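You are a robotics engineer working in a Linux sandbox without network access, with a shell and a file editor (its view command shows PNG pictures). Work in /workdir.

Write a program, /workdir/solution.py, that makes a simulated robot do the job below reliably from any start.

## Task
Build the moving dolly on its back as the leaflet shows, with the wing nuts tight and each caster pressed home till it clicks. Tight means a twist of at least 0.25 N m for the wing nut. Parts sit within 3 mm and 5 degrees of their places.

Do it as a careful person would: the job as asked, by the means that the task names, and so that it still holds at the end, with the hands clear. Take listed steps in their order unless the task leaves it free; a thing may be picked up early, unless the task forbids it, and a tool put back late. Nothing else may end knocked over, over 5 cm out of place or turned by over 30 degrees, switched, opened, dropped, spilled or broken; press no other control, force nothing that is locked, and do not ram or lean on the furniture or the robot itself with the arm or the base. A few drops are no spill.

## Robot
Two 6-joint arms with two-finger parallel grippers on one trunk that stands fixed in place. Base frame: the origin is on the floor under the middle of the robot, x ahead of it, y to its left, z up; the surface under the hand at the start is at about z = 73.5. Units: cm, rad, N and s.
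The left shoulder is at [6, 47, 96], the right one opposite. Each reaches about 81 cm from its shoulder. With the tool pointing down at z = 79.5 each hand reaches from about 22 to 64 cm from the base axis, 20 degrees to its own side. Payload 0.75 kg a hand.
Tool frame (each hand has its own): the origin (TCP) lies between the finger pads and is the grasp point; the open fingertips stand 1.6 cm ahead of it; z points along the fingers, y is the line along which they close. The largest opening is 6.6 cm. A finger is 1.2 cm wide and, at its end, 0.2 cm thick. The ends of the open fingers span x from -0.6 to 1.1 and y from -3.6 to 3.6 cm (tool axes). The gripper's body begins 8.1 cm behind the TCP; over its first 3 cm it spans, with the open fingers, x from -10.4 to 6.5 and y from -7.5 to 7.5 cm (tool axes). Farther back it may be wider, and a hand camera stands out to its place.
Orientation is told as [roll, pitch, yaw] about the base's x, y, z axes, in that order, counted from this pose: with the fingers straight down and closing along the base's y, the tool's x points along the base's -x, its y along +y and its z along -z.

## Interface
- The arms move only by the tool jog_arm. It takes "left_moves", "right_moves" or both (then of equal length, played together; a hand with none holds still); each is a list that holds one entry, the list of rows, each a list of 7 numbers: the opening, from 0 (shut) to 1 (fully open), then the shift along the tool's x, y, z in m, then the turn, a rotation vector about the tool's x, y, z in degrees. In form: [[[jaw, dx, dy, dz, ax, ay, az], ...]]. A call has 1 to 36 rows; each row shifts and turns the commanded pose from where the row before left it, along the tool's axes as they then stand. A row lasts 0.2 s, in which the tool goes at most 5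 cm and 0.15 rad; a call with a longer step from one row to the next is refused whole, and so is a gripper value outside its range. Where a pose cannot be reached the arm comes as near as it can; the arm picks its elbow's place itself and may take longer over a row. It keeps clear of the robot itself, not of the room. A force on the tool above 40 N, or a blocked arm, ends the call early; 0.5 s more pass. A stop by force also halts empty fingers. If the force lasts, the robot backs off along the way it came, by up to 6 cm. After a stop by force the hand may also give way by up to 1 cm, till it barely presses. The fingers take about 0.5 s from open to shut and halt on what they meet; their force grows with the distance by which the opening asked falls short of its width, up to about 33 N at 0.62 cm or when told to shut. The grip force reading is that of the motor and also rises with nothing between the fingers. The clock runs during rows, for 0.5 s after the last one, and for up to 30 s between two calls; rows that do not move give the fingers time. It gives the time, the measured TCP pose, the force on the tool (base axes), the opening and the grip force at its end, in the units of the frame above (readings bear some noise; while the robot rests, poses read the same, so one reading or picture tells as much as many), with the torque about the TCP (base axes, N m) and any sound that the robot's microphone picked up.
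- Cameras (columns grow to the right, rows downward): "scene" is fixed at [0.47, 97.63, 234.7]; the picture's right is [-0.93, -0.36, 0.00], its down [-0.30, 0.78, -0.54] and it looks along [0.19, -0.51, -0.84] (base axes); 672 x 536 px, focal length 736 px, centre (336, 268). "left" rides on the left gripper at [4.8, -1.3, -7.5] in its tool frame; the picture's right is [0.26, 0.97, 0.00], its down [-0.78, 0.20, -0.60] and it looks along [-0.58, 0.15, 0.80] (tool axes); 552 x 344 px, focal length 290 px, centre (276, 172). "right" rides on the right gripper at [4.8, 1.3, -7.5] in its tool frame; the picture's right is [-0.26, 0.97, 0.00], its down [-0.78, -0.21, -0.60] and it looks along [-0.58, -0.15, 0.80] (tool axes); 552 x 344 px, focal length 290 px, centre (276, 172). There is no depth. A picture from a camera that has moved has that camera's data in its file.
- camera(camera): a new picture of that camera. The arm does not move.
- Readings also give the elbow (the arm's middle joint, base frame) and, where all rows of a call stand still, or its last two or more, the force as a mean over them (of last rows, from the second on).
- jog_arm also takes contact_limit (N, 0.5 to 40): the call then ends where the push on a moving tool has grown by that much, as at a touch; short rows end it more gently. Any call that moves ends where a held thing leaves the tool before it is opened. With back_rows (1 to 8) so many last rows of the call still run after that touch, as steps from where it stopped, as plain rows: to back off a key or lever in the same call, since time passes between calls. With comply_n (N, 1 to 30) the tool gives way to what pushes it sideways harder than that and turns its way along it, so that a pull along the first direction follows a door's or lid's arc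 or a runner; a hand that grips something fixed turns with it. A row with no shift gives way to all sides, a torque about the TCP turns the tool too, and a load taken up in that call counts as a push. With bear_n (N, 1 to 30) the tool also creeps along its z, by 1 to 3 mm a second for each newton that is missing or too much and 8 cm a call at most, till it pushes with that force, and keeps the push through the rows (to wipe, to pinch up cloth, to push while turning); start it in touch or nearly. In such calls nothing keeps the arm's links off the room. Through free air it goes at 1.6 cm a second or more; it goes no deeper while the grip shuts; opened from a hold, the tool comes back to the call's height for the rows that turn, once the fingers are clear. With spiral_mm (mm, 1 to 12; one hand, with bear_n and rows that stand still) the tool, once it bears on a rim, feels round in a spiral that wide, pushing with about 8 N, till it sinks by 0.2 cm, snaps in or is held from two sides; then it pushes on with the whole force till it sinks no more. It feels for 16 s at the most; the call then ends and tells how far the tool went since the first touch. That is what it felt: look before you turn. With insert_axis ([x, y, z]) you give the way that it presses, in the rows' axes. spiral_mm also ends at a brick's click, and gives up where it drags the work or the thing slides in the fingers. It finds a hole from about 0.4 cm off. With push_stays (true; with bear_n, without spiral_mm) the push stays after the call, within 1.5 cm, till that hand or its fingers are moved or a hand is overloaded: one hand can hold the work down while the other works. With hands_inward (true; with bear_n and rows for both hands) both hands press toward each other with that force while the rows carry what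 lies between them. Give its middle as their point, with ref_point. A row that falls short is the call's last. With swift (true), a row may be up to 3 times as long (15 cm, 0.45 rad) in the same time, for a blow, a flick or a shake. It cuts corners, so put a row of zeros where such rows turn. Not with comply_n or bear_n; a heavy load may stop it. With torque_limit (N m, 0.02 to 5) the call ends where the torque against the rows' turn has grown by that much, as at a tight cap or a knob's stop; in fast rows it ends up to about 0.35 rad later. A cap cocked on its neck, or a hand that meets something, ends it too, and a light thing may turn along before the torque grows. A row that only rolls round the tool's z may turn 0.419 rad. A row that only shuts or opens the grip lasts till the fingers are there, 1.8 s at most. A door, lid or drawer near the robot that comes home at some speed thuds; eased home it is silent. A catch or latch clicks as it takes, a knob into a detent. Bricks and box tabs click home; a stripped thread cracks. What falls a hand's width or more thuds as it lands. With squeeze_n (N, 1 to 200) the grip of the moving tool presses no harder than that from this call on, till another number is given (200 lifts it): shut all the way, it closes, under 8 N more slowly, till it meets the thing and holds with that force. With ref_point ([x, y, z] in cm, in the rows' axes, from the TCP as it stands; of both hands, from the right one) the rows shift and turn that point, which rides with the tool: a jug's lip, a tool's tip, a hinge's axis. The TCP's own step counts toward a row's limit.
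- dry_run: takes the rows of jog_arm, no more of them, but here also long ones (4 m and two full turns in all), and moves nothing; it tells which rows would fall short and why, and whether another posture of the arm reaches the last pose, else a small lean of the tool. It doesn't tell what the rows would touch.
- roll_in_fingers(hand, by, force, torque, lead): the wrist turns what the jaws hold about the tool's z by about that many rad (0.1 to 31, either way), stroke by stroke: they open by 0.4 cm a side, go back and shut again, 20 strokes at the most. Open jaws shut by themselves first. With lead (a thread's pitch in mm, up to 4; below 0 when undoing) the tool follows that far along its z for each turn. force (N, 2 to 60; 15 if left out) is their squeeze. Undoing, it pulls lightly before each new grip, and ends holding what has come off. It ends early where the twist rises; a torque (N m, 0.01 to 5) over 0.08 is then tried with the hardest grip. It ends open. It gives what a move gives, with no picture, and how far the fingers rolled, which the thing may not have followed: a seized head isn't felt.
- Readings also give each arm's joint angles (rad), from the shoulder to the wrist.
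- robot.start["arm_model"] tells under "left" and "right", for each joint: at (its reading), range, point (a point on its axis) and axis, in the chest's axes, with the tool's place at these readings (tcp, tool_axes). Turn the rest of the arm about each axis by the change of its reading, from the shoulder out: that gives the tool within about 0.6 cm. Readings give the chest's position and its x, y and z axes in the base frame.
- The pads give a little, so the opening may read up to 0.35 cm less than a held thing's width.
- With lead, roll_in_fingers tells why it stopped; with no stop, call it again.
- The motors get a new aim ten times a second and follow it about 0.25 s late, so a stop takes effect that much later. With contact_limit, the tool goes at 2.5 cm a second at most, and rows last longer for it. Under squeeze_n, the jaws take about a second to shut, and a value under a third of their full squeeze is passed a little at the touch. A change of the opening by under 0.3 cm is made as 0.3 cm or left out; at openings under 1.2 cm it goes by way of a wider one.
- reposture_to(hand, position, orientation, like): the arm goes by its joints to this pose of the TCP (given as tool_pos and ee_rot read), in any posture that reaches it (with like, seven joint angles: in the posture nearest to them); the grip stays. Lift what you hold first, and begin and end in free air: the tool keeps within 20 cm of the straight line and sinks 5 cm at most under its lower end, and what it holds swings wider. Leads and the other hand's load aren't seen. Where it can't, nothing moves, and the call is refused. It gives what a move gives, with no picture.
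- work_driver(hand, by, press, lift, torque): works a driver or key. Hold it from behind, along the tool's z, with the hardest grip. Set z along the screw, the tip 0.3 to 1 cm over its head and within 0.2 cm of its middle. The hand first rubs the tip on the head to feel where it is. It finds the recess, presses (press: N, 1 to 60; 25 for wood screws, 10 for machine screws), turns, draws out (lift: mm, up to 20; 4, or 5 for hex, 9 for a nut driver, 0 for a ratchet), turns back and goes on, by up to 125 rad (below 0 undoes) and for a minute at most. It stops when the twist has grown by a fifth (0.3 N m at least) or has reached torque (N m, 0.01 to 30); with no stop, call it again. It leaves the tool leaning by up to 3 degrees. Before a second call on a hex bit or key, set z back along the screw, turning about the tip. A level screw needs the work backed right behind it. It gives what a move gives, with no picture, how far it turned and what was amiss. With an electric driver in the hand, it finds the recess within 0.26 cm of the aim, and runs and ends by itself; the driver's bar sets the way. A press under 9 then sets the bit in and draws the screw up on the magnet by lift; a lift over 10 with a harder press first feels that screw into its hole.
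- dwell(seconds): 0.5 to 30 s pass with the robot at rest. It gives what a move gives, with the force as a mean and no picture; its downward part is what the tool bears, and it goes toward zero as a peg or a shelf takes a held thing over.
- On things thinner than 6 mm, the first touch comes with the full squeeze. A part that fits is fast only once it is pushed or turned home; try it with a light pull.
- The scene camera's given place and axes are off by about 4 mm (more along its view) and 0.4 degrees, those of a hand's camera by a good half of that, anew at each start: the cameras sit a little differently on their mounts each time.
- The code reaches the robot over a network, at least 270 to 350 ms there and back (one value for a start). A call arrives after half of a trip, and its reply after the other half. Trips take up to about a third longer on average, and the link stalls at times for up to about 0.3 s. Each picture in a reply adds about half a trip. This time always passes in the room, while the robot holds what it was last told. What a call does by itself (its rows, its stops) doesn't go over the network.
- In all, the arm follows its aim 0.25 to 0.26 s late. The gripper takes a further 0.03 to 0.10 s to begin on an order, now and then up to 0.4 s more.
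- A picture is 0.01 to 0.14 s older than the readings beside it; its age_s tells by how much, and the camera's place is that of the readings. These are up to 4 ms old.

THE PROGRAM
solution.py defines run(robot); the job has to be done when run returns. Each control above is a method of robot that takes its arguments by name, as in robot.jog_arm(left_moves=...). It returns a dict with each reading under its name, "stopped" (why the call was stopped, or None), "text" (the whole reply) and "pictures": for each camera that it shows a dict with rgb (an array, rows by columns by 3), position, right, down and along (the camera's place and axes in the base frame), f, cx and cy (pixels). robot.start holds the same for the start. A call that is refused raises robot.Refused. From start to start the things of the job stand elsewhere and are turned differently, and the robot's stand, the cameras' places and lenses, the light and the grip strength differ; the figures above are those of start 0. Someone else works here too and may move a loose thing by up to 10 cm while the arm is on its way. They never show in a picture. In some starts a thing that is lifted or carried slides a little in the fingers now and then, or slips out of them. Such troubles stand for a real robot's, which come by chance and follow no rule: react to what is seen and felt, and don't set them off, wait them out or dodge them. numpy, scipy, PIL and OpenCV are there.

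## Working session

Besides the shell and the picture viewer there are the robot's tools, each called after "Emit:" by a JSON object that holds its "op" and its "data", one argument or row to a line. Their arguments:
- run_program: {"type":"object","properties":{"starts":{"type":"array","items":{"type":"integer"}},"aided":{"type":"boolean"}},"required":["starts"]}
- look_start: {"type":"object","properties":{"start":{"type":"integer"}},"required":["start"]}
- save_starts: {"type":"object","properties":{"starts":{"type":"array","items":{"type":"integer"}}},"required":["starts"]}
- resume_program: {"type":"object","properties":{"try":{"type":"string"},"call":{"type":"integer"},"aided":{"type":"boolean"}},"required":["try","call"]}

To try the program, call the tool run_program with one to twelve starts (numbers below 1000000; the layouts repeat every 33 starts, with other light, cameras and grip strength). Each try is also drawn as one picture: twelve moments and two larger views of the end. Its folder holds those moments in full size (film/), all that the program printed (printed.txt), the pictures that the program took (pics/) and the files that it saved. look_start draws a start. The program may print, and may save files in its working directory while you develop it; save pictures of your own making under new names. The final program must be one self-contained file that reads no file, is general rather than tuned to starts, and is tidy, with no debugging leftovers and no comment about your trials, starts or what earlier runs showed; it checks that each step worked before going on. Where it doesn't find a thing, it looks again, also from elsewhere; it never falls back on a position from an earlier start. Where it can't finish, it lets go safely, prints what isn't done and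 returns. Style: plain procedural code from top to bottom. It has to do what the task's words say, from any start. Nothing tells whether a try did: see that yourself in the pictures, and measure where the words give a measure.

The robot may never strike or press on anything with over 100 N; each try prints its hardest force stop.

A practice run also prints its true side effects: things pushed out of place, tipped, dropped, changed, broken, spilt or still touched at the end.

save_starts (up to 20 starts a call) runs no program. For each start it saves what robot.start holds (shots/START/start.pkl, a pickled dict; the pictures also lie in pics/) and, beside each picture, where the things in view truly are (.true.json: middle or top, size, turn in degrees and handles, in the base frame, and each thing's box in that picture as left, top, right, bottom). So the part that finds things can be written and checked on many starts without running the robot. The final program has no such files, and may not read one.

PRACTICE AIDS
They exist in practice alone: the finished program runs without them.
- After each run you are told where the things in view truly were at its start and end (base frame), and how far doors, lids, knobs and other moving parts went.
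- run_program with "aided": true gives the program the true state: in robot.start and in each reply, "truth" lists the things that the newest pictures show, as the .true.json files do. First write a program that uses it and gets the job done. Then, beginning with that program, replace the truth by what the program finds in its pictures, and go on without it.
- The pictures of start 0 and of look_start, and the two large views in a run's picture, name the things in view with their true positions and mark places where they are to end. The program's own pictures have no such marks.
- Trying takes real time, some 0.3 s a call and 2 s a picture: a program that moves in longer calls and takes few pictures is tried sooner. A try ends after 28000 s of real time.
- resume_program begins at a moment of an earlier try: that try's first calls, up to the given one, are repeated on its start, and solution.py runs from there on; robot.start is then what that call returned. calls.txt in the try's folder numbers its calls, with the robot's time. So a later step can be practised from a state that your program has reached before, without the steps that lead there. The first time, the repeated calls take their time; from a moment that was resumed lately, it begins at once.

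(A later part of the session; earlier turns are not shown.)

View /workdir/v/a.png

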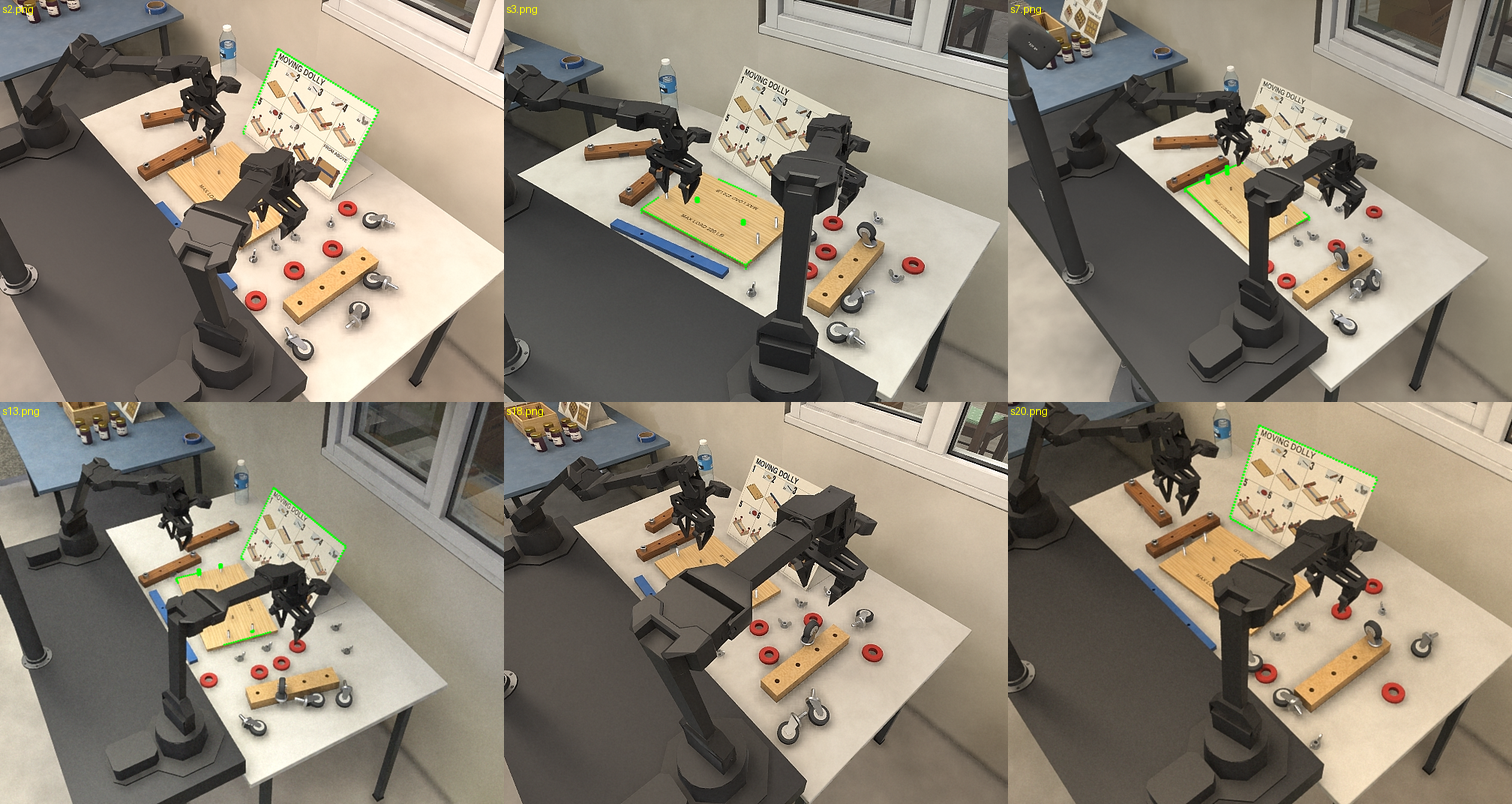

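```bash
cd /workdir && ls && wc -l src/*.py && cat build.py sub.py && cat src/p1_geometry.py src/p2_shapes.py
```

```text
base.py
build.py
bundle.py
lib.py
mock.py
mont.py
old
pics
plot.py
runs
shapes.py
shots
solution.py
src
start0
sub.py
t_a.py
t_b.py
t_c.py
t_plan.py
truth.py
v
vis.py
   85 src/dev.py
  147 src/p1_geometry.py
  160 src/p2_shapes.py
  171 src/p3_vision.py
   87 src/p4_room.py
  219 src/p5_moves.py
  134 src/p6a_looks.py
  159 src/p6b_finding.py
  129 src/p7_plans.py
  257 src/p8_skills.py
   55 src/x1.py
   96 src/x2.py
   54 src/x3.py
   48 src/x4.py
   22 src/x5.py
   38 src/x6.py
   46 src/x7.py
   84 src/xlib.py
 1991 total
import sys,glob,re
def source(parts,dev=True):
    s=''.join(open(p).read() for p in parts)
    if not dev: s=''.join(l for l in s.splitlines(True) if '# DEV' not in l)
    return s
if __name__=='__main__':
    a=sys.argv[1:]
    core=sorted(glob.glob('/workdir/src/p*.py'))
    if a==['final']: s=source(core,False)
    else: s=source(core+['/workdir/src/dev.py']+a)
    open('/workdir/solution.py','w').write(s)
    open('/workdir/lib.py','w').write(source(core+['/workdir/src/dev.py']))
    compile(s,'solution.py','exec')
def sub(f,a,b):
    f=f if '/' in f else __import__('glob').glob('/workdir/src/'+f+'*')[0]
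    s=open(f).read(); assert s.count(a)==1,(f,a,s.count(a)); open(f,'w').write(s.replace(a,b))
"""Builds the moving dolly: spine, two rails, four wing nuts, four bumper rings, four casters.

Lengths are in cm and angles in rad; a pose is a 4 x 4 matrix in the base frame.
"""
from itertools import accumulate

import cv2
import numpy as np
from numpy.linalg import inv
from scipy.optimize import least_squares
from scipy.spatial import ConvexHull, cKDTree
from scipy.spatial.transform import Rotation

PI = np.pi
TABLE_Z = 73.5
SIDE = {'left': 1, 'right': -1}
RANDOM = np.random.default_rng(0)
STATE = {}


# ---------------------------------------------------------------- poses

def unit(v):
    return v / np.maximum(np.linalg.norm(v, axis=-1, keepdims=True), 1e-9)


def shift(x=0.0, y=0.0, z=0.0):
    x, y, z = np.broadcast_arrays(x, y, z)
    T = np.tile(np.eye(4), x.shape + (1, 1))
    T[..., 0, 3], T[..., 1, 3], T[..., 2, 3] = x, y, z
    return T


def spin(i, j, angle):
    T = np.tile(np.eye(4), np.shape(angle) + (1, 1))
    T[..., i, i] = T[..., j, j] = np.cos(angle)
    T[..., j, i], T[..., i, j] = np.sin(angle), -np.sin(angle)
    return T


def rx(angle):
    return spin(1, 2, angle)


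def ry(angle):
    return spin(2, 0, angle)


def rz(angle):
    return spin(0, 1, angle)


def frame(R, place):
    T = np.eye(4)
    T[:3, :3], T[:3, 3] = R, place
    return T


def apply(T, points):
    points = np.asarray(points, float)
    moved = points @ np.swapaxes(T[..., :3, :3], -1, -2)
    return moved + (T[..., :3, 3] if points.ndim == 1 else T[..., None, :3, 3])


def motion(six):
    """The pose for a shift and a rotation vector."""
    return frame(Rotation.from_rotvec(six[3:]).as_matrix(), six[:3])


def six_of(T):
    return np.concatenate([T[..., :3, 3], Rotation.from_matrix(T[..., :3, :3]).as_rotvec()], axis=-1)


def level_at(T):
    """The base's axes at the place of T."""
    return shift(*T[:3, 3])


def yaw_of(T):
    return np.arctan2(T[1, 0], T[0, 0])


def lean_of(T):
    return np.arccos(np.clip(T[..., 2, 2], -1, 1))


def apart(A, B):
    return np.linalg.norm(A[..., :3, 3] - B[..., :3, 3], axis=-1)


def line(A, B, step):
    """Poses from A (left out) to B, at most step apart."""
    six = six_of(inv(A) @ B)
    n = int(max(np.linalg.norm(six[:3]) / step, np.linalg.norm(six[3:]) / 0.08)) + 1
    return np.array([A @ motion(six * k / n) for k in range(1, n + 1)])


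# ---------------------------------------------------------------- the arms' kinematics

DOWN = ry(PI)
UPPER_ARM, FOREARM, HAND = (5.95, 0, 30), 30, 19.98
JOINT_LOW = np.array([-2.0, -1.5, 0.44, -1.9, 0.25, -2.98])
JOINT_HIGH = np.array([2.0, 1.19, 2.85, 1.9, 2.12, 2.98])


def chain(hand, q):
    """The frames of the six links: two at the shoulder, one at the elbow, two at the wrist, and the tool's."""
    s, q = -SIDE[hand], np.moveaxis(np.asarray(q), -1, 0)
    return list(accumulate([shift(6, 47 * SIDE[hand], 96) @ rz(s * q[0]), ry(q[1]), shift(*UPPER_ARM) @ ry(q[2]),
                            shift(z=FOREARM) @ rz(s * q[3]), ry(q[4]), rz(s * q[5]) @ shift(z=HAND)], np.matmul))


def forward(hand, q):
    """The tool's pose as the motors tell it."""
    return chain(hand, q)[-1]


def inverse(hand, T):
    """Joint angles with the elbow up and the wrist bent down; out of reach, the elbow comes out straight."""
    s = -SIDE[hand]
    wrist = T[..., :3, 3] - HAND * T[..., :3, 2] - [6, 47 * SIDE[hand], 96]
    waist, out, up = np.arctan2(wrist[..., 1], wrist[..., 0]), np.hypot(wrist[..., 0], wrist[..., 1]), wrist[..., 2]
    upper, crook = np.linalg.norm(UPPER_ARM), np.arctan2(UPPER_ARM[0], UPPER_ARM[2])
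    bend = np.arccos(np.clip((out ** 2 + up ** 2 - upper ** 2 - FOREARM ** 2) / (2 * upper * FOREARM), -1, 1))
    shoulder = np.arctan2(out, up) - np.arctan2(FOREARM * np.sin(bend), upper + FOREARM * np.cos(bend)) - crook
    M = ry(-shoulder - bend - crook) @ rz(-waist) @ T
    return np.stack([s * waist, shoulder, bend + crook, s * np.arctan2(M[..., 1, 2], M[..., 0, 2]), lean_of(M),
                     s * np.arctan2(M[..., 2, 1], -M[..., 2, 0])], axis=-1)


def tool_at(hand, q, errors=None):
    """The tool's true pose. The errors are: joint zeros (6), the arm's foot (3), the tool on its flange (6)."""
    errors = STATE[hand]['errors'] if errors is None else errors
    return shift(*errors[6:9]) @ forward(hand, q + errors[:6]) @ motion(errors[9:])


def joints_for(hand, T):
    errors = STATE[hand]['errors']
    return inverse(hand, shift(*-errors[6:9]) @ T @ inv(motion(errors[9:]))) - errors[:6]


def in_range(q):
    return ((q > JOINT_LOW) & (q < JOINT_HIGH)).all(axis=-1)


def tool_of(hand):
    return tool_at(hand, STATE[hand]['q'])


# ---------------------------------------------------------------- the shapes of things, as convex solids

TABLE, PINE, TEAK, BLUE, RED, STEEL, TYRE, HUB, HOLE, ROBOT, PEG, PAPER = range(12)
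# Each material against the table: log brightness, red over green, green over blue.
TINT = np.array([[0, 0, 0], [-.15, .17, .38], [-.75, .38, .42], [-.5, -.5, -.5], [-.8, 1.0, -.05], [-.25, -.03, -.05],
                 [-1.1, -.05, -.08], [-.1, 0, 0], [-1.7, .3, .1], [-1.6, 0, 0], [-.5, .15, .25], [0, 0.02, 0.08]])
NO_POINTS = np.zeros((0, 3))
ON_EDGE = rx(PI / 2)

DECK_TOP, STUD_X, STUD_Y, STUD_TOP, PEG_X, PEG_TOP = 1.8, 16.63, 4.2, 5.25, 8.52, 3.06
RAIL_TOP, BOSS_Y, BOSS_TOP = 2.8, 10.36, 4.2
WHEEL, STEM = (1.43, 0, 3.6), 2.87
STAND_TOP, STAND_HOLES = 3.4, (-11.15, -3.7, 3.7, 11.15)
LEAFLET_HALF, LEAFLET_HEIGHT, LEAFLET_SLOPE = 21.0, 26.6, 0.545
PLATFORM_X, PLATFORM_Z = 17.5, 83.7


def solid(corners, stuff, points=NO_POINTS, ways=NO_POINTS, cone=None):
    """A convex body, with points on its edges and the ways these edges run."""
    planes = ConvexHull(corners).equations
    planes = planes[np.unique(planes.round(4), axis=0, return_index=True)[1]]
    mid = (corners.min(0) + corners.max(0)) / 2
    return dict(corners=corners, planes=planes, stuff=stuff, mid=mid, size=np.linalg.norm(corners - mid, axis=1).max(),
                points=points, ways=ways, cone=cone)


def loft(lower, upper, stuff, T=np.eye(4), gap=0.4):
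    lower, upper = apply(T, lower), apply(T, upper)
    points, ways = [], []
    for a, b in [*zip(lower, np.roll(lower, 1, 0)), *zip(upper, np.roll(upper, 1, 0)), *zip(lower, upper)]:
        n = max(1, round(np.linalg.norm(b - a) / gap))
        points += [a + (b - a) * (k + 0.5) / n for k in range(n)]
        ways += [unit(b - a)] * n
    return [solid(np.vstack([lower, upper]), stuff, np.array(points), np.array(ways))]


def prism(corners, z0, z1, stuff, T=np.eye(4), gap=0.4):
    return loft([(*p, z0) for p in corners], [(*p, z1) for p in corners], stuff, T, gap)


def block(x0, x1, y0, y1, z0, z1, stuff, gap=0.5):
    return prism([(x0, y0), (x1, y0), (x1, y1), (x0, y1)], z0, z1, stuff, gap=gap)


def turned(profile, stuff, T=np.eye(4), n=24):
    """A body of revolution from its (radius, height) profile."""
    around = T @ rz(np.arange(n) * 2 * PI / n)
    solids = []
    for k, ((r0, z0), (r1, z1)) in enumerate(zip(profile, profile[1:])):
        rims = np.vstack([apply(around, [r0, 0, z0]), apply(around, [r1, 0, z1])])
        first = n if k or z1 - z0 < 0.03 else 0
        solids.append(solid(rims, stuff, rims[first:], np.tile(around[:, :3, 1], (2, 1))[first:],
                            (T, r0, z0, r1, z1) if z1 - z0 > 0.1 else None))
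    return solids


def spot(x, y, z, radius, stuff=HOLE, n=16):
    return turned([(radius, z - 0.01), (radius, z + 0.01)], stuff, shift(x, y), n)


def deck_shape():
    shape = block(-19, 19, -12.5, 12.5, 0, DECK_TOP, PINE, 0.8)
    clear = shape[0]['points'][:, 2] > 0
    shape[0].update(points=shape[0]['points'][clear], ways=shape[0]['ways'][clear])
    for x in (-1, 1):
        shape += turned([(0.365, DECK_TOP), (0.365, PEG_TOP - 0.3), (0.28, PEG_TOP)], PEG, shift(x * PEG_X), 12)
        for y in (-1, 1):
            shape += turned([(0.33, DECK_TOP), (0.33, STUD_TOP)], STEEL, shift(x * STUD_X, y * STUD_Y), 12)
    return shape


def spine_shape():
    shape = block(-18.8, 18.8, -1.5, 1.5, -0.8, 0.8, BLUE)
    return shape + [s for x in (-PEG_X, PEG_X) for z in (-0.8, 0.8) for s in spot(x, 0, z, 0.43)]


def rail_shape():
    shape = (block(-2.29, 2.29, -1.6, 1.6, 1.66, RAIL_TOP, TEAK) + block(-2.29, 2.29, 1.6, 12.52, 0, RAIL_TOP, TEAK)
             + block(-2.29, 2.29, -12.52, -1.6, 0, RAIL_TOP, TEAK))
    for y in (-1, 1):
        shape += spot(0, y * STUD_Y, RAIL_TOP, 0.46)
        shape += turned([(1.11, RAIL_TOP), (1.11, BOSS_TOP - 0.02)], TEAK, shift(0, y * BOSS_Y))
        shape += spot(0, y * BOSS_Y, BOSS_TOP - 0.01, 1.12, STEEL, 24) + spot(0, y * BOSS_Y, BOSS_TOP, 0.53)
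    return shape


def nut_shape():
    shape = turned([(1.22, 0), (1.22, 0.19)], STEEL) + turned([(0.86, 0.19), (0.77, 1.2)], STEEL, n=20)
    wing = np.array([(0.75, 0.1), (2.09, 1.19), (2.12, 2.17), (1.72, 2.52), (1.21, 2.31), (0.69, 1.2)])
    for side in (-1, 1):
        shape += prism(wing * [side, 1], -0.17, 0.17, STEEL, ON_EDGE, 0.25)
    return shape + spot(0, 0, 1.2, 0.43) + spot(0, 0, 0, 0.43)


def ring_shape(n=24):
    wall = [(1.26, 0, -0.7), (2.55, 0, -0.7), (2.8, 0, -0.37), (2.8, 0, 0.37), (2.55, 0, 0.7), (1.26, 0, 0.7)]
    shape = []
    for k in range(n):
        here, there = rz(k * 2 * PI / n), rz((k + 1) * 2 * PI / n)
        shape.append(solid(np.vstack([apply(here, wall), apply(there, wall)]), RED, apply(here, wall),
                           np.tile(here[:3, 1], (len(wall), 1))))
    return shape


def caster_shape():
    axle = shift(*WHEEL) @ ON_EDGE
    shape = turned([(2.1, -0.95), (2.49, -0.58), (2.49, 0.58), (2.1, 0.95)], TYRE, axle, 40)
    shape += turned([(1.62, -0.97), (1.62, 0.97)], HUB, axle, 32)
    shape += turned([(0.3, -STEM), (0.47, 0.3 - STEM), (0.47, 0)], STEEL, n=12)
    shape += turned([(1.68, 0), (1.8, 0.12), (1.8, 0.67), (1.68, 0.79)], STEEL)
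    fork = [(-1.22, 0.79), (1.38, 0.79), (2.21, 3.51), (1.9, 4.31), (0.92, 4.28)]
    for side in (-1, 1):
        shape += prism(fork, side * 1.11, side * 1.29, STEEL, ON_EDGE, 0.3)
    return shape


def stand_shape():
    return block(-3, 3, -14, 14, 0, STAND_TOP, PINE, 0.7) + [s for y in STAND_HOLES for s in spot(0, y, STAND_TOP, 0.55)]


def finger_shape(side):
    mirror = np.array([1, side, 1])
    tip = np.array([(-0.19, 0, 1.59), (0.78, 0, 1.59), (0.78, 0.2, 1.59), (-0.19, 0.2, 1.59)])
    root = np.array([(-2.31, 0.58, -4.3), (1.98, 0.58, -4.3), (1.98, 2.78, -4.3), (-2.31, 2.78, -4.3)])
    shape = loft(root * mirror, tip * mirror, ROBOT, gap=0.15)
    for profile in (((-2.31, -4.3), (2.3, -4.3), (-1.5, -8), (1, -8)),
                    ((2.3, -4.2), (3.1, -4.8), (3.35, -5.3), (3.25, -5.9), (2.7, -6.4), (1, -8), (0, -5))):
        shape.append(solid(np.array([(x, y, z) for x, z in profile for y in (0.7, 2.5)]) * mirror, ROBOT))
    return shape


def leaflet_shape():
    top = LEAFLET_SLOPE * LEAFLET_HEIGHT
    return prism([(0, 0), (0.1, 0), (top + 0.1, LEAFLET_HEIGHT), (top, LEAFLET_HEIGHT)], -LEAFLET_HALF, LEAFLET_HALF, PAPER, ON_EDGE, 1.0)


SHAPES = dict(deck=deck_shape(), spine=spine_shape(), rail=rail_shape(), nut=nut_shape(), ring=ring_shape(),
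              caster=caster_shape(), stand=stand_shape(), leaflet=leaflet_shape(), finger=finger_shape(1), thumb=finger_shape(-1),
              link=block(-4.5, 6.5, -5.5, 5.5, -4, 33, ROBOT, 50), palm=block(-10.5, 7, -7.5, 7.5, -22, -4, ROBOT, 50),
              foot=block(-9, 9, -9, 9, -13, 3, ROBOT, 50), platform=block(-20, PLATFORM_X, -60, 60, 76.4, PLATFORM_Z, ROBOT, 200))
CORNERS = {kind: np.vstack([s['corners'] for s in shape]) for kind, shape in SHAPES.items()}
RADIUS = {kind: np.linalg.norm(corners, axis=1).max() for kind, corners in CORNERS.items()}


def new_thing(kind, T):
    return dict(kind=kind, T=T, seat=None, held=None)


def fingers_at(tool, width):
    return [new_thing('finger', tool @ shift(0, width / 2)), new_thing('thumb', tool @ shift(0, -width / 2))]


def all_of(kind):
    return [thing for thing in STATE['things'] if thing['kind'] == kind]


def without(things, *gone):
    return [t for t in things if not any(t is g for g in gone)]
```

```bash
cd /workdir && cat src/p3_vision.py src/p4_room.py
```

```text
# ---------------------------------------------------------------- fitting shapes to the edges in pictures

OPPONENT = np.array([[.33, .34, .33], [2, -2, 0], [0, 2, -2.]])


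def square(R):
    u, _, v = np.linalg.svd(R)
    return u @ v


def view_of(picture):
    axes = np.array([picture['right'], picture['down'], picture['along']]).T
    return dict(T=frame(square(axes), picture['position']), f=picture['f'], robot=[],
                centre=np.array([picture['cx'], picture['cy']]) - 0.5, rgb=picture['rgb'],
                image=cv2.GaussianBlur(picture['rgb'].astype(np.float32), (0, 0), 0.6))


def project(view, points):
    p = apply(inv(view['T']), points)
    return p[..., :2] / np.maximum(p[..., 2:], 1e-3) * view['f'] + view['centre']


def rays_of(view, pixels):
    flat = (np.asarray(pixels, float) - view['centre']) / view['f']
    return unit(np.concatenate([flat, np.ones(flat.shape[:-1] + (1,))], axis=-1)) @ view['T'][:3, :3].T


def aimed_at(rays, mid, size):
    return np.flatnonzero(rays @ mid > np.sqrt(mid @ mid - size ** 2)) if mid @ mid > size ** 2 else np.arange(len(rays))


def cast(eye, rays, things):
    """For each ray the depth, material, face normal and number of the thing that it meets first."""
    depth, stuff = np.full(len(rays), 1e4), np.full(len(rays), TABLE)
    face, owner = np.zeros((len(rays), 3)), np.full(len(rays), -1)
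    for k, thing in enumerate(things):
        near = aimed_at(rays, thing['T'][:3, 3] - eye, RADIUS[thing['kind']])
        origin, ways = apply(inv(thing['T']), eye), rays[near] @ thing['T'][:3, :3]
        for s in SHAPES[thing['kind']] if len(near) else []:
            some = aimed_at(ways, s['mid'] - origin, s['size'])
            if not len(some):
                continue
            slope = ways[some] @ s['planes'][:, :3].T + 1e-12
            at = -(s['planes'][:, :3] @ origin + s['planes'][:, 3]) / slope
            entries = np.where(slope < 0, at, -1e9)
            first, entry, some = entries.argmax(1), entries.max(1), near[some]
            hit = (entry < np.where(slope > 0, at, 1e9).min(1)) & (entry > 0) & (entry < depth[some])
            some = some[hit]
            depth[some], stuff[some], owner[some] = entry[hit], s['stuff'], k
            face[some] = s['planes'][first[hit], :3] @ thing['T'][:3, :3].T
    return depth, stuff, face, owner


def outline(thing, eye):
    """Points on a thing's edges and on the limbs of its round bodies, with the ways these run."""
    points, ways = [], []
    for s in SHAPES[thing['kind']]:
        points.append(s['points'])
        ways.append(s['ways'])
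        if s['cone']:
            T, r0, z0, r1, z1 = s['cone']
            x, y, z = apply(inv(thing['T'] @ T), eye)
            half = np.arccos(np.clip((r0 + (r1 - r0) * (z - z0) / (z1 - z0)) / np.hypot(x, y), -1, 1))
            n = max(1, round((z1 - z0) / 0.25))
            for a in np.arctan2(y, x) + np.array([half, -half]) if 0 < half < PI else []:
                low, high = apply(T, [[r0 * np.cos(a), r0 * np.sin(a), z0], [r1 * np.cos(a), r1 * np.sin(a), z1]])
                points.append(low + (high - low) * (np.arange(n)[:, None] + 0.5) / n)
                ways.append(np.tile(unit(high - low), (n, 1)))
    return apply(thing['T'], np.vstack(points)), np.vstack(ways) @ thing['T'][:3, :3].T


def edges(view, used, others, reach):
    """The visible edge points of the used things, and how well the picture shows such an edge across each."""
    eye, (height, width) = view['T'][:3, 3], view['image'].shape[:2]
    things = used + without(others + view['robot'], *used)
    lines = [outline(thing, eye) for thing in used]
    who = np.concatenate([np.full(len(points), k) for k, (points, _) in enumerate(lines)])
    points, ways = np.vstack([p for p, _ in lines]), np.vstack([w for _, w in lines])
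    pixels, depth = project(view, points), (points - eye) @ view['T'][:3, 2]
    along = project(view, points + 0.01 * ways) - pixels
    ok = (depth > 1) & (pixels > 3).all(1) & (pixels < [width - 4, height - 4]).all(1) & (abs(along).sum(1) > 1e-4)
    points, who, pixels, along, depth = points[ok], who[ok], pixels[ok], unit(along[ok]), depth[ok]
    across = along @ [[0, 1], [-1, 0]]
    probes = np.vstack([pixels + k * across for k in (0, -1.1, 1.1, -4, 4)])
    far, stuff, face, owner = (a.reshape(5, len(points), *a.shape[1:]) for a in cast(eye, rays_of(view, probes), things))
    fingers = used[0]['kind'] == 'finger'
    crease = ((face[1] * face[2]).sum(1) < 0.75) | (abs(far[1] - far[2]) > 0.6 + 0.02 * depth)
    ok = (far[0] > np.linalg.norm(points - eye, axis=1) - 0.12) & ((owner[1] == who) | (owner[2] == who))
    ok &= (stuff[1] != stuff[2]) if fingers else ((stuff[1] != stuff[2]) | crease) & (stuff != ROBOT).all(0)
    if not ok.any():
        return None
    points, who, pixels, along, depth, across = (a[ok] for a in (points, who, pixels, along, depth, across))
    before, after = stuff[1, ok], stuff[2, ok]
    track = pixels[:, None] + np.arange(-reach - 1, reach + 1.01, 0.5)[:, None] * across[:, None]
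    profile = sum(cv2.remap(view['image'], (track + k * along[:, None]).astype(np.float32), None, cv2.INTER_LINEAR,
                            borderMode=cv2.BORDER_REPLICATE) for k in (-1, 0, 1)) / 3
    slope = (profile[:, 2:] - profile[:, :-2]) / (cv2.blur(profile, (13, 1))[:, 1:-1] + 25) @ OPPONENT.T
    step = (TINT[after] - TINT[before]) * [1, 2, 2]
    step[((before == STEEL) | (after == STEEL)) & (abs(step[:, 0]) < 0.7) | (before + after == TABLE + PINE), 0] = 0
    sure = np.linalg.norm(step, axis=1) > 0.35
    score = np.where(sure[:, None], np.einsum('psc,pc->ps', slope, unit(step)), abs(slope[..., 0])).clip(0)
    pull = np.c_[across, -(across * (pixels - view['centre'])).sum(1) / view['f']] * (view['f'] / depth)[:, None]
    return dict(points=points, who=who, pixels=pixels, score=score, weight=np.where(sure, 1.0, 0.35),
                pull=pull @ view['T'][:3, :3].T)


def ridges(score, offsets, near, width):
    """For each edge point the best ridge of its score near a given offset: where it lies and how clear it is."""
    mid = score[:, 1:-1]
    strength = mid / (mid + 0.06) * (mid >= score[:, :-2]) * (mid > score[:, 2:])
    j = (np.sqrt(mid) * strength * np.exp(-0.5 * ((offsets[1:-1] - near[:, None]) / width) ** 2)).argmax(1)
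    i = np.arange(len(j))
    a, b, c = score[i, j], score[i, j + 1], score[i, j + 2]
    return offsets[j + 1] + 0.25 * (a - c) / np.minimum(a - 2 * b + c, -1e-9) * (strength[i, j] > 0), strength[i, j]


def rough_step(found, A, moved, reach):
    """A random search for the motion that lays the most edge points on edges of the picture."""
    soft = found['score'] / (found['score'] + 0.12) * found['weight'][:, None]
    pool, spread = np.zeros((1, A.shape[1])), 1.0
    for blur in (reach / 5, reach / 8, reach / 12, reach / 20):
        field = cv2.GaussianBlur(cv2.dilate(soft, np.ones((1, 2 * int(blur) + 1))), (0, 1), max(blur, 1.5))
        field[:, [0, -1]] = 0
        tries = np.vstack([pool, pool[RANDOM.integers(len(pool), size=1000)] + spread * RANDOM.normal(size=(1000, A.shape[1]))])
        at = np.clip(((tries @ A.T + reach + 0.5) * 2 + 0.5).astype(int), 0, field.shape[1] - 1)
        value = field[np.arange(len(A)), at].mean(1) - 0.002 * ((tries + moved) ** 2).sum(1)
        pool, spread = tries[np.argsort(-value)[:20]], spread * 0.4
    return pool[0]


def fit(views, used, others, freedoms, reaches=(8, 4, 2.5)):
    """Moves the used things till their edges lie on those in the views.

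    A freedom is (things that move together, frame of that motion, spread of its six parts). Each used thing gets
    its 'match' (the share of its visible edge that is found) and 'seen' (how much edge is visible).
    Returns the covariance of the motions, or None where too little is in view."""
    spread = np.concatenate([f[2] for f in freedoms])
    moved = np.zeros(len(spread))
    for thing in used:
        thing.update(match=0.0, seen=0.0)
    for reach in reaches:
        found = [e for e in (edges(view, used, others, reach) for view in views) if e]
        if sum(len(e['who']) for e in found) < 8:
            return None
        found = {key: np.concatenate([e[key] for e in found]) for key in found[0]}
        columns = []
        for members, P, _ in freedoms:
            moves = np.array([any(thing is m for m in members) for thing in used])[found['who'], None]
            columns += [moves * found['pull'] @ P[:3, :3],
                        moves * np.cross(found['points'] - P[:3, 3], found['pull']) @ P[:3, :3]]
        A, offsets = np.hstack(columns) * spread, np.arange(-reach - 0.5, reach + 0.51, 0.5)
        x, width = np.zeros(len(spread)), reach / 2
        if reach > 12:
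            x, width = rough_step(found, A, moved, reach), max(reach / 8, 1.5)
        for _ in range(6):
            at, strength = ridges(found['score'], offsets, A @ x, width)
            trust = found['weight'] * strength / (1 + ((at - A @ x) / (0.6 * width)) ** 2) ** 2 / max(width, 1) ** 2
            stiffness = (A.T * trust) @ A + np.eye(len(x))
            x, width = np.linalg.solve(stiffness, (A.T * trust) @ at - moved), max(width * 0.75, 0.8)
        moved += x
        for (members, P, _), six in zip(freedoms, (x * spread).reshape(-1, 6)):
            for thing in members:
                thing['T'] = P @ motion(six) @ inv(P) @ thing['T']
    good = (abs(at - A @ x) < 1.2) & (strength > 0.35)
    for k, thing in enumerate(used):
        weight = found['weight'] * (found['who'] == k)
        thing.update(seen=weight.sum(), match=(weight * good).sum() / max(weight.sum(), 1e-6))
    STATE['drawn'] = dict(pixels=found['pixels'], good=good)  # DEV
    return inv(stiffness) * np.outer(spread, spread)


# ---------------------------------------------------------------- free room round the hand

CELL, MAP_ORIGIN, MAP_SIZE, MAP_LEVELS, FAR_ENOUGH = 0.25, np.array([8.0, -72.0]), np.array([320, 576]), 72, 8.0


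def hand_cloud():
    """Points on the hand as (x, y, z, the way they move on opening, padding)."""
    points = []
    for z in (1.59, 1.2, 0.7, 0.1, -0.6, -1.5, -2.8, -4.3):
        k = (1.59 - z) / 5.89
        x0, x1, inner, outer = -0.19 - 2.12 * k, 0.78 + 1.2 * k, 0.58 * k, 0.2 + 2.58 * k
        for side in (-1, 1):
            points += [(x, side * y, z, side, 0.4 * k) for x, y in
                       ((x0, inner), (x1, inner), (x0, outer), (x1, outer), ((x0 + x1) / 2, outer))]
    points += [(3.3, side * y, -5.3, side, 0.4) for y in (0.7, 2.5) for side in (-1, 1)]
    points += [(x, y, -8.1, 0, 0.4) for x in (-3, 0, 3) for y in (-7.5, -4, 0, 4, 7.5)]
    points += [(x, y, z, 0, 0.8) for x, z in ((-6, -9), (-10.4, -9), (-10.4, -14)) for y in (-2.4, 2.4)]
    points += [(6.3, y, z, 0, 0.5) for y in (-2.2, 2.2) for z in (-7.2, -9.2)]
    points += [(0, 0, z, 0, 3.8) for z in (-14, -18, -22)]
    return np.array(points)


def body_cloud(kind):
    points = np.vstack([s['points'] for s in SHAPES[kind]])
    return points[np.unique(np.floor(points / 0.9), axis=0, return_index=True)[1]]


HAND_CLOUD = hand_cloud()
CLOUDS = {kind: body_cloud(kind) for kind in ('spine', 'rail', 'nut', 'ring', 'caster')}


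def cells_of(points):
    cells = ((points[..., :2] - MAP_ORIGIN) / CELL + 0.5).astype(np.int32)
    return cells[..., 0].clip(0, MAP_SIZE[0] - 1), cells[..., 1].clip(0, MAP_SIZE[1] - 1)


def room_of(things, steep):
    """A height map of the things and, level by level, the distance to them; height counts steep times."""
    tops = np.full(MAP_SIZE, TABLE_Z, np.float32)
    for thing in things:
        i, j = cells_of(apply(thing['T'], CORNERS[thing['kind']]))
        i, j = (a.ravel() for a in np.meshgrid(np.arange(i.min(), i.max() + 1), np.arange(j.min(), j.max() + 1)))
        eye = thing['T'][:3, 3] + [0, 0, 500]
        rays = unit(np.c_[MAP_ORIGIN + CELL * np.c_[i, j], np.full(len(i), TABLE_Z + 2)] - eye)
        tops[i, j] = np.maximum(tops[i, j], eye[2] + cast(eye, rays, [thing])[0] * rays[:, 2])
    gaps, below = [], np.full(MAP_SIZE, FAR_ENOUGH, np.float32)
    for level in TABLE_Z + 0.05 + CELL * np.arange(MAP_LEVELS):
        below = np.minimum(below + steep * CELL, FAR_ENOUGH)
        if level < tops.max():
            below = np.minimum(below, CELL * (cv2.distanceTransform((tops <= level).astype(np.uint8), cv2.DIST_L2, 5) - 0.5))
        gaps.append(below)
    return dict(tops=tops, gaps=np.array(gaps), steep=steep)


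def platform_gap(points):
    x, y, z = np.moveaxis(points, -1, 0)
    return np.minimum(np.maximum(x - PLATFORM_X, z - PLATFORM_Z), np.maximum(np.hypot(x - 6, abs(y) - 47) - 7.5, z - 101))


def gap_at(room, points):
    """How far points are from anything."""
    i, j = cells_of(points)
    level = ((points[..., 2] - TABLE_Z) / CELL + 0.5).astype(np.int32).clip(0, MAP_LEVELS - 1)
    gap = np.minimum(room['gaps'][level, i, j], room['steep'] * (points[..., 2] - room['tops'][i, j]))
    for leaflet in all_of('leaflet'):
        x, y, z = np.moveaxis(apply(inv(leaflet['T']), points), -1, 0)
        gap = np.minimum(gap, np.maximum(np.maximum(0.88 * (LEAFLET_SLOPE * z - x), abs(y) - LEAFLET_HALF), z - LEAFLET_HEIGHT) - 1)
    return np.minimum(gap, platform_gap(points))


def hand_points(tools, opening):
    points = HAND_CLOUD[:, :3] + np.asarray(opening)[..., None, None] / 2 * HAND_CLOUD[:, 3:4] * [0, 1, 0]
    return apply(tools, points)


def hand_gap(room, hand, q, opening):
    """The hand's least gap. The robot also keeps off its platform by the motors' reckoning."""
    gap = np.minimum(gap_at(room, hand_points(tool_at(hand, q), opening) - HAND_CLOUD[:, 4:] * [0, 0, 0.5]),
                     platform_gap(hand_points(forward(hand, q), opening)) + 0.3)
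    return (gap - HAND_CLOUD[:, 4]).min(axis=-1)


def room_for(*free, steep=3):
    """The room among all things but the given ones and those in a hand."""
    return room_of([t for t in without(STATE['things'], *free) if not t['held'] and t['kind'] != 'leaflet'], steep)
```

```bash
cd /workdir && cat src/p5_moves.py
```

```text
# ---------------------------------------------------------------- moving the arms

FULL_OPEN = 6.6
WEIGHT = dict(spine=1.8, rail=2.3, nut=0.1, ring=0.3, caster=1.2)
PLAY = np.array([2.0, 5.5, 3.4, 2.6, 2.5, 2.6]) / 1000
GIVE = np.array([2.2, 2.2, 2.2, 10, 10, 10]) / 1000
SHOWS_FRICTION = np.array([False, True, True, True, True, False])


def take_reading(reply):
    for hand in SIDE:
        told = frame(Rotation.from_euler('xyz', reply[hand + '_ee_rot']).as_matrix(), reply[hand + '_tool_pos']) @ DOWN
        STATE[hand].update(q=inverse(hand, told), width=reply[hand + '_width'], grasp=reply[hand + '_grasp_force'],
                           force=np.array(reply[hand + '_force']), torque=np.array(reply[hand + '_wrist_torque']))
    for thing in STATE['things']:
        if thing['held']:
            thing['T'] = tool_of(thing['held']) @ thing['grip']


def held_by(hand):
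    return next((thing for thing in STATE['things'] if thing['held'] == hand), None)


def load_of(hand):
    return WEIGHT[held_by(hand)['kind']] if held_by(hand) else 0.0


def slack_of(hand, q):
    """How far each joint sags under gravity, and the play that friction leaves it to either side of that."""
    links, load = chain(hand, q), load_of(hand)
    elbow, wrist, tool = (((links[k] - links[0])[..., :3, 3] * links[0][..., :3, 0]).sum(-1) for k in (2, 3, 5))
    outer, sag = 0.328 * (wrist - elbow) + 0.246 * (tool - wrist), np.zeros(np.shape(q))
    sag[..., 1] = (0.447 * elbow + outer + 0.04 * load * tool) / 1000
    sag[..., 2] = (0.86 * outer + 0.04 * load * (tool - elbow)) / 1000
    return sag, PLAY + sag * [0, 0.43, 0.29, 0, 0, 0]


def felt_way(hand):
    """Where each joint stands in its play, by the motors' torques: from -1 to 1 in free air, beyond that in touch."""
    arm = STATE[hand]
    links, (sag, play) = chain(hand, arm['q']), slack_of(hand, arm['q'])
    wrist, tool, lift = links[3][:3, 3], links[5][:3, 3], [0, 0, load_of(hand)]
    torque = np.array([(T[:3, 2] * SIDE[hand] if k in (0, 3, 5) else -T[:3, 1]) @
                       (arm['torque'] + (np.cross(wrist - T[:3, 3], arm['force']) + np.cross(tool - T[:3, 3], lift)) / 100)
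                       for k, T in enumerate(links)]) + sag * [0, 29, 15, 0, 0, 0]
    friction = np.array([0.5, 0.31 + 66 * sag[1], 0.66, 0.07, 0.16, 0.08])
    way = (torque / friction).clip(-1, 1)
    return np.where(SHOWS_FRICTION | (abs(way) == 1), way + (torque - way * friction) * GIVE / play, 0)


def order_for(hand, q, way):
    sag, play = slack_of(hand, q)
    return forward(hand, q - sag + play * way)


def rest_for(hand, orders):
    """Where the joints come to rest in free air on a straight move to each of these orders."""
    q, asked = STATE[hand]['q'], inverse(hand, orders)
    sag, play = slack_of(hand, asked)
    return q.clip(asked + sag - play, asked + sag + play)


def send(hand, steps, opening=None, touching=False, **options):
    """Plays steps (shift and rotation vector in the tool's axes), then works out what the motors now aim at."""
    arm = STATE[hand]
    if opening is not None:
        arm['opening'] = float(np.clip(opening, 0, FULL_OPEN))
    for first in range(0, len(steps), 36):
        some, before = np.array(steps[first:first + 36], float), arm['q']
        rows = np.c_[np.full(len(some), arm['opening'] / FULL_OPEN), some[:, :3] / 100, np.degrees(some[:, 3:])]
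        reply = STATE['robot'].jog_arm(**{hand + '_moves': [rows.tolist()]}, **options)
        take_reading(reply)
        reply['short'] = 'out of reach' in reply['text']
        for step in some:
            arm['order'] = arm['order'] @ motion(step)
        expected = rest_for(hand, arm['order'])  # DEV
        if reply['stopped'] or reply['short']:
            break
    (sag, play), felt, moved = slack_of(hand, arm['q']), felt_way(hand), arm['q'] - before
    way = (inverse(hand, arm['order']) + sag - arm['q']) / play
    if reply['stopped'] or reply['short'] or 'bear_n' in options:
        way = felt
    elif not touching:
        trust = SHOWS_FRICTION * (1.0 if abs(moved[:5]).max() > 0.15 else 0.5)
        way = (1 - trust) * way.clip(-1, 1) + trust * felt.clip(-1, 1)
        way = np.where((abs(moved) > 0.003) & (abs(moved) < 0.15) & (way * moved > 0), np.sign(moved), way)
    arm.update(way=way, order=order_for(hand, arm['q'], way))
    trace_reply(hand, reply, expected, felt)  # DEV
    return reply


def went_through(reply):
    return not (reply['stopped'] or reply['short'])


def drive(hand, path, opening=None, **options):
    """Runs the joints along a path, leading each by its sag and play."""
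    arm = STATE[hand]
    q, way, order, steps = arm['q'], arm['way'].clip(-1, 1), arm['order'], []
    for target in path:
        way, q = np.clip(way + (target - q) / 0.0015, -1, 1), target
        six = six_of(inv(order) @ order_for(hand, q, way))
        n = int(max(np.linalg.norm(six[:3]) / 4.5, np.linalg.norm(six[3:]) / 0.14)) + 1
        poses = np.array([order @ motion(six * k / n) for k in range(n + 1)])
        steps, order = steps + list(six_of(inv(poses[:-1]) @ poses[1:])), poses[-1]
    return send(hand, steps, opening, **options)


def glide(hand, T, step=1.5, **options):
    """Takes the tool to T in a straight line; False where that is out of reach or the call was stopped."""
    path = joints_for(hand, line(tool_of(hand), T, step))
    if path[:, 2].min() < 0.3 or path[:, 4].min() < 0.12 or abs(path[:, 5]).max() > 3.04:
        return False
    return went_through(drive(hand, path, **options))


def shove(hand, by, step=0.4, **options):
    """Shifts the order by so much in the base's axes, without turning it."""
    n = int(np.linalg.norm(by) / step) + 1
    return send(hand, [np.r_[by @ STATE[hand]['order'][:3, :3] / n, 0, 0, 0]] * n, **options)


def nudge(hand, T, point=(0, 0, 1), step=0.4, **options):
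    """Brings a point of the tool to where T has it by a plain shift, which the arm follows best."""
    goal = apply(T, point)
    best = goal - apply(tool_of(hand), point)
    for spread in (0.6, 0.25, 0.1, 0.04):
        tries = np.vstack([best, best + spread * RANDOM.normal(size=(300, 3))])
        off = apply(tool_at(hand, rest_for(hand, shift(*tries.T) @ STATE[hand]['order'])), point) - goal
        best = tries[(np.linalg.norm(off * [1, 1, 0.5], axis=1) + 0.03 * np.linalg.norm(tries, axis=1)).argmin()]
    went_through(shove(hand, best, step, **options))
    off = apply(tool_of(hand), point) - goal
    trace('nudged', off)  # DEV
    return off


def settle(hand, T, point=(0, 0, 1), across=0.08, height=0.15, tries=4):
    """Nudges till the point reads close to where T has it."""
    off = apply(tool_of(hand), point) - apply(T, point)
    for _ in range(tries):
        if np.hypot(*off[:2]) < across and abs(off[2]) < height:
            break
        off = nudge(hand, T, point)
    return abs(off).max() < 0.5


def work_jaws(hand, opening, **options):
    return send(hand, np.zeros((2, 6)), opening, **options)


def roll(hand, angle, pace=0.4, **options):
    """Turns the wrist's last joint alone; a positive angle is clockwise, seen from the arm."""
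    n = int(abs(angle) / pace) + 1
    return send(hand, [np.zeros(6)] * ('opening' in options) + [[0, 0, 0, 0, 0, angle / n]] * n, **options)


def joint_line(hand, qa, qb):
    tools = forward(hand, np.linspace(qa, qb, 9))
    steps = six_of(inv(tools[:-1]) @ tools[1:])
    n = int(8 * max(np.linalg.norm(steps[:, :3], axis=1).max() / 3.2, np.linalg.norm(steps[:, 3:], axis=1).max() / 0.12)) + 1
    return np.linspace(qa, qb, n + 1)[1:]


def raised(hand, q, z):
    """The arm's joints with the tool at least at height z, drawn in as far as the reach needs."""
    T = tool_at(hand, q)
    inward = unit(np.array([6, 47 * SIDE[hand]]) - T[:2, 3])
    for draw in (0, 1, 2, 4, 6):
        up = joints_for(hand, shift(*(inward * draw), max(z - T[2, 3], 0)) @ T)
        if up[2] > 0.4:
            break
    return up.clip(np.minimum(JOINT_LOW, q), np.maximum(JOINT_HIGH, q))


def path_gaps(room, hand, path, opening):
    gaps, load = hand_gap(room, hand, path, opening), held_by(hand)
    if load:
        gaps = np.minimum(gaps, gap_at(room, apply(tool_at(hand, path) @ load['grip'], CLOUDS[load['kind']])).min(axis=-1))
    return gaps


def travel(hand, T, opening=None):
    """Takes the tool to T over the things on the table, by the lowest way that leaves room."""
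    arm, room = STATE[hand], room_for(steep=1)
    qa, qb = arm['q'], joints_for(hand, T)
    width = max(arm['width'], opening or 0)
    best = (-np.inf, None)
    for z in (0, 82, 84, 86, 89, 92, 96, 101):
        for draw in (0, 0.25, -0.25):
            ua, ub = raised(hand, qa, z), raised(hand, qb, z)
            middle = (ua + ub) / 2 + draw * np.array([0, -1, 1, 0, 0, 0])
            stops = [qa, ua, middle.clip(JOINT_LOW, JOINT_HIGH), ub, qb]
            path = np.vstack([joint_line(hand, a, b) for a, b in zip(stops, stops[1:]) if abs(a - b).max() > 1e-4] + [[qb]])
            fine = np.vstack([[qa], np.linspace(np.vstack([[qa], path[:-1]]), path, 4, axis=1)[:, 1:].reshape(-1, 6)])
            gaps, tools = path_gaps(room, hand, fine, width), tool_at(hand, fine)
            needed = np.minimum(gaps[0] + 0.5 * apart(tools, tools[0]), gaps[-1] + 0.5 * apart(tools, tools[-1])) - 0.4
            spare = (gaps - np.minimum(needed, 2.2)).min()
            if spare > best[0]:
                best = (spare, path)
            if spare >= 0:
                break
        if spare >= 0:
            break
    trace('travel', hand, z, draw, round(best[0], 2), len(best[1]))  # DEV
    return went_through(drive(hand, best[1], opening))


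def park(hand):
    if not STATE[hand]['parked']:
        travel(hand, shift(27, 52 * SIDE[hand], 100) @ DOWN, FULL_OPEN)
        STATE[hand]['parked'] = True


def take_turn(hand):
    """One arm works at a time; the other waits at its own side."""
    park('left' if hand == 'right' else 'right')
    STATE[hand]['parked'] = False
```

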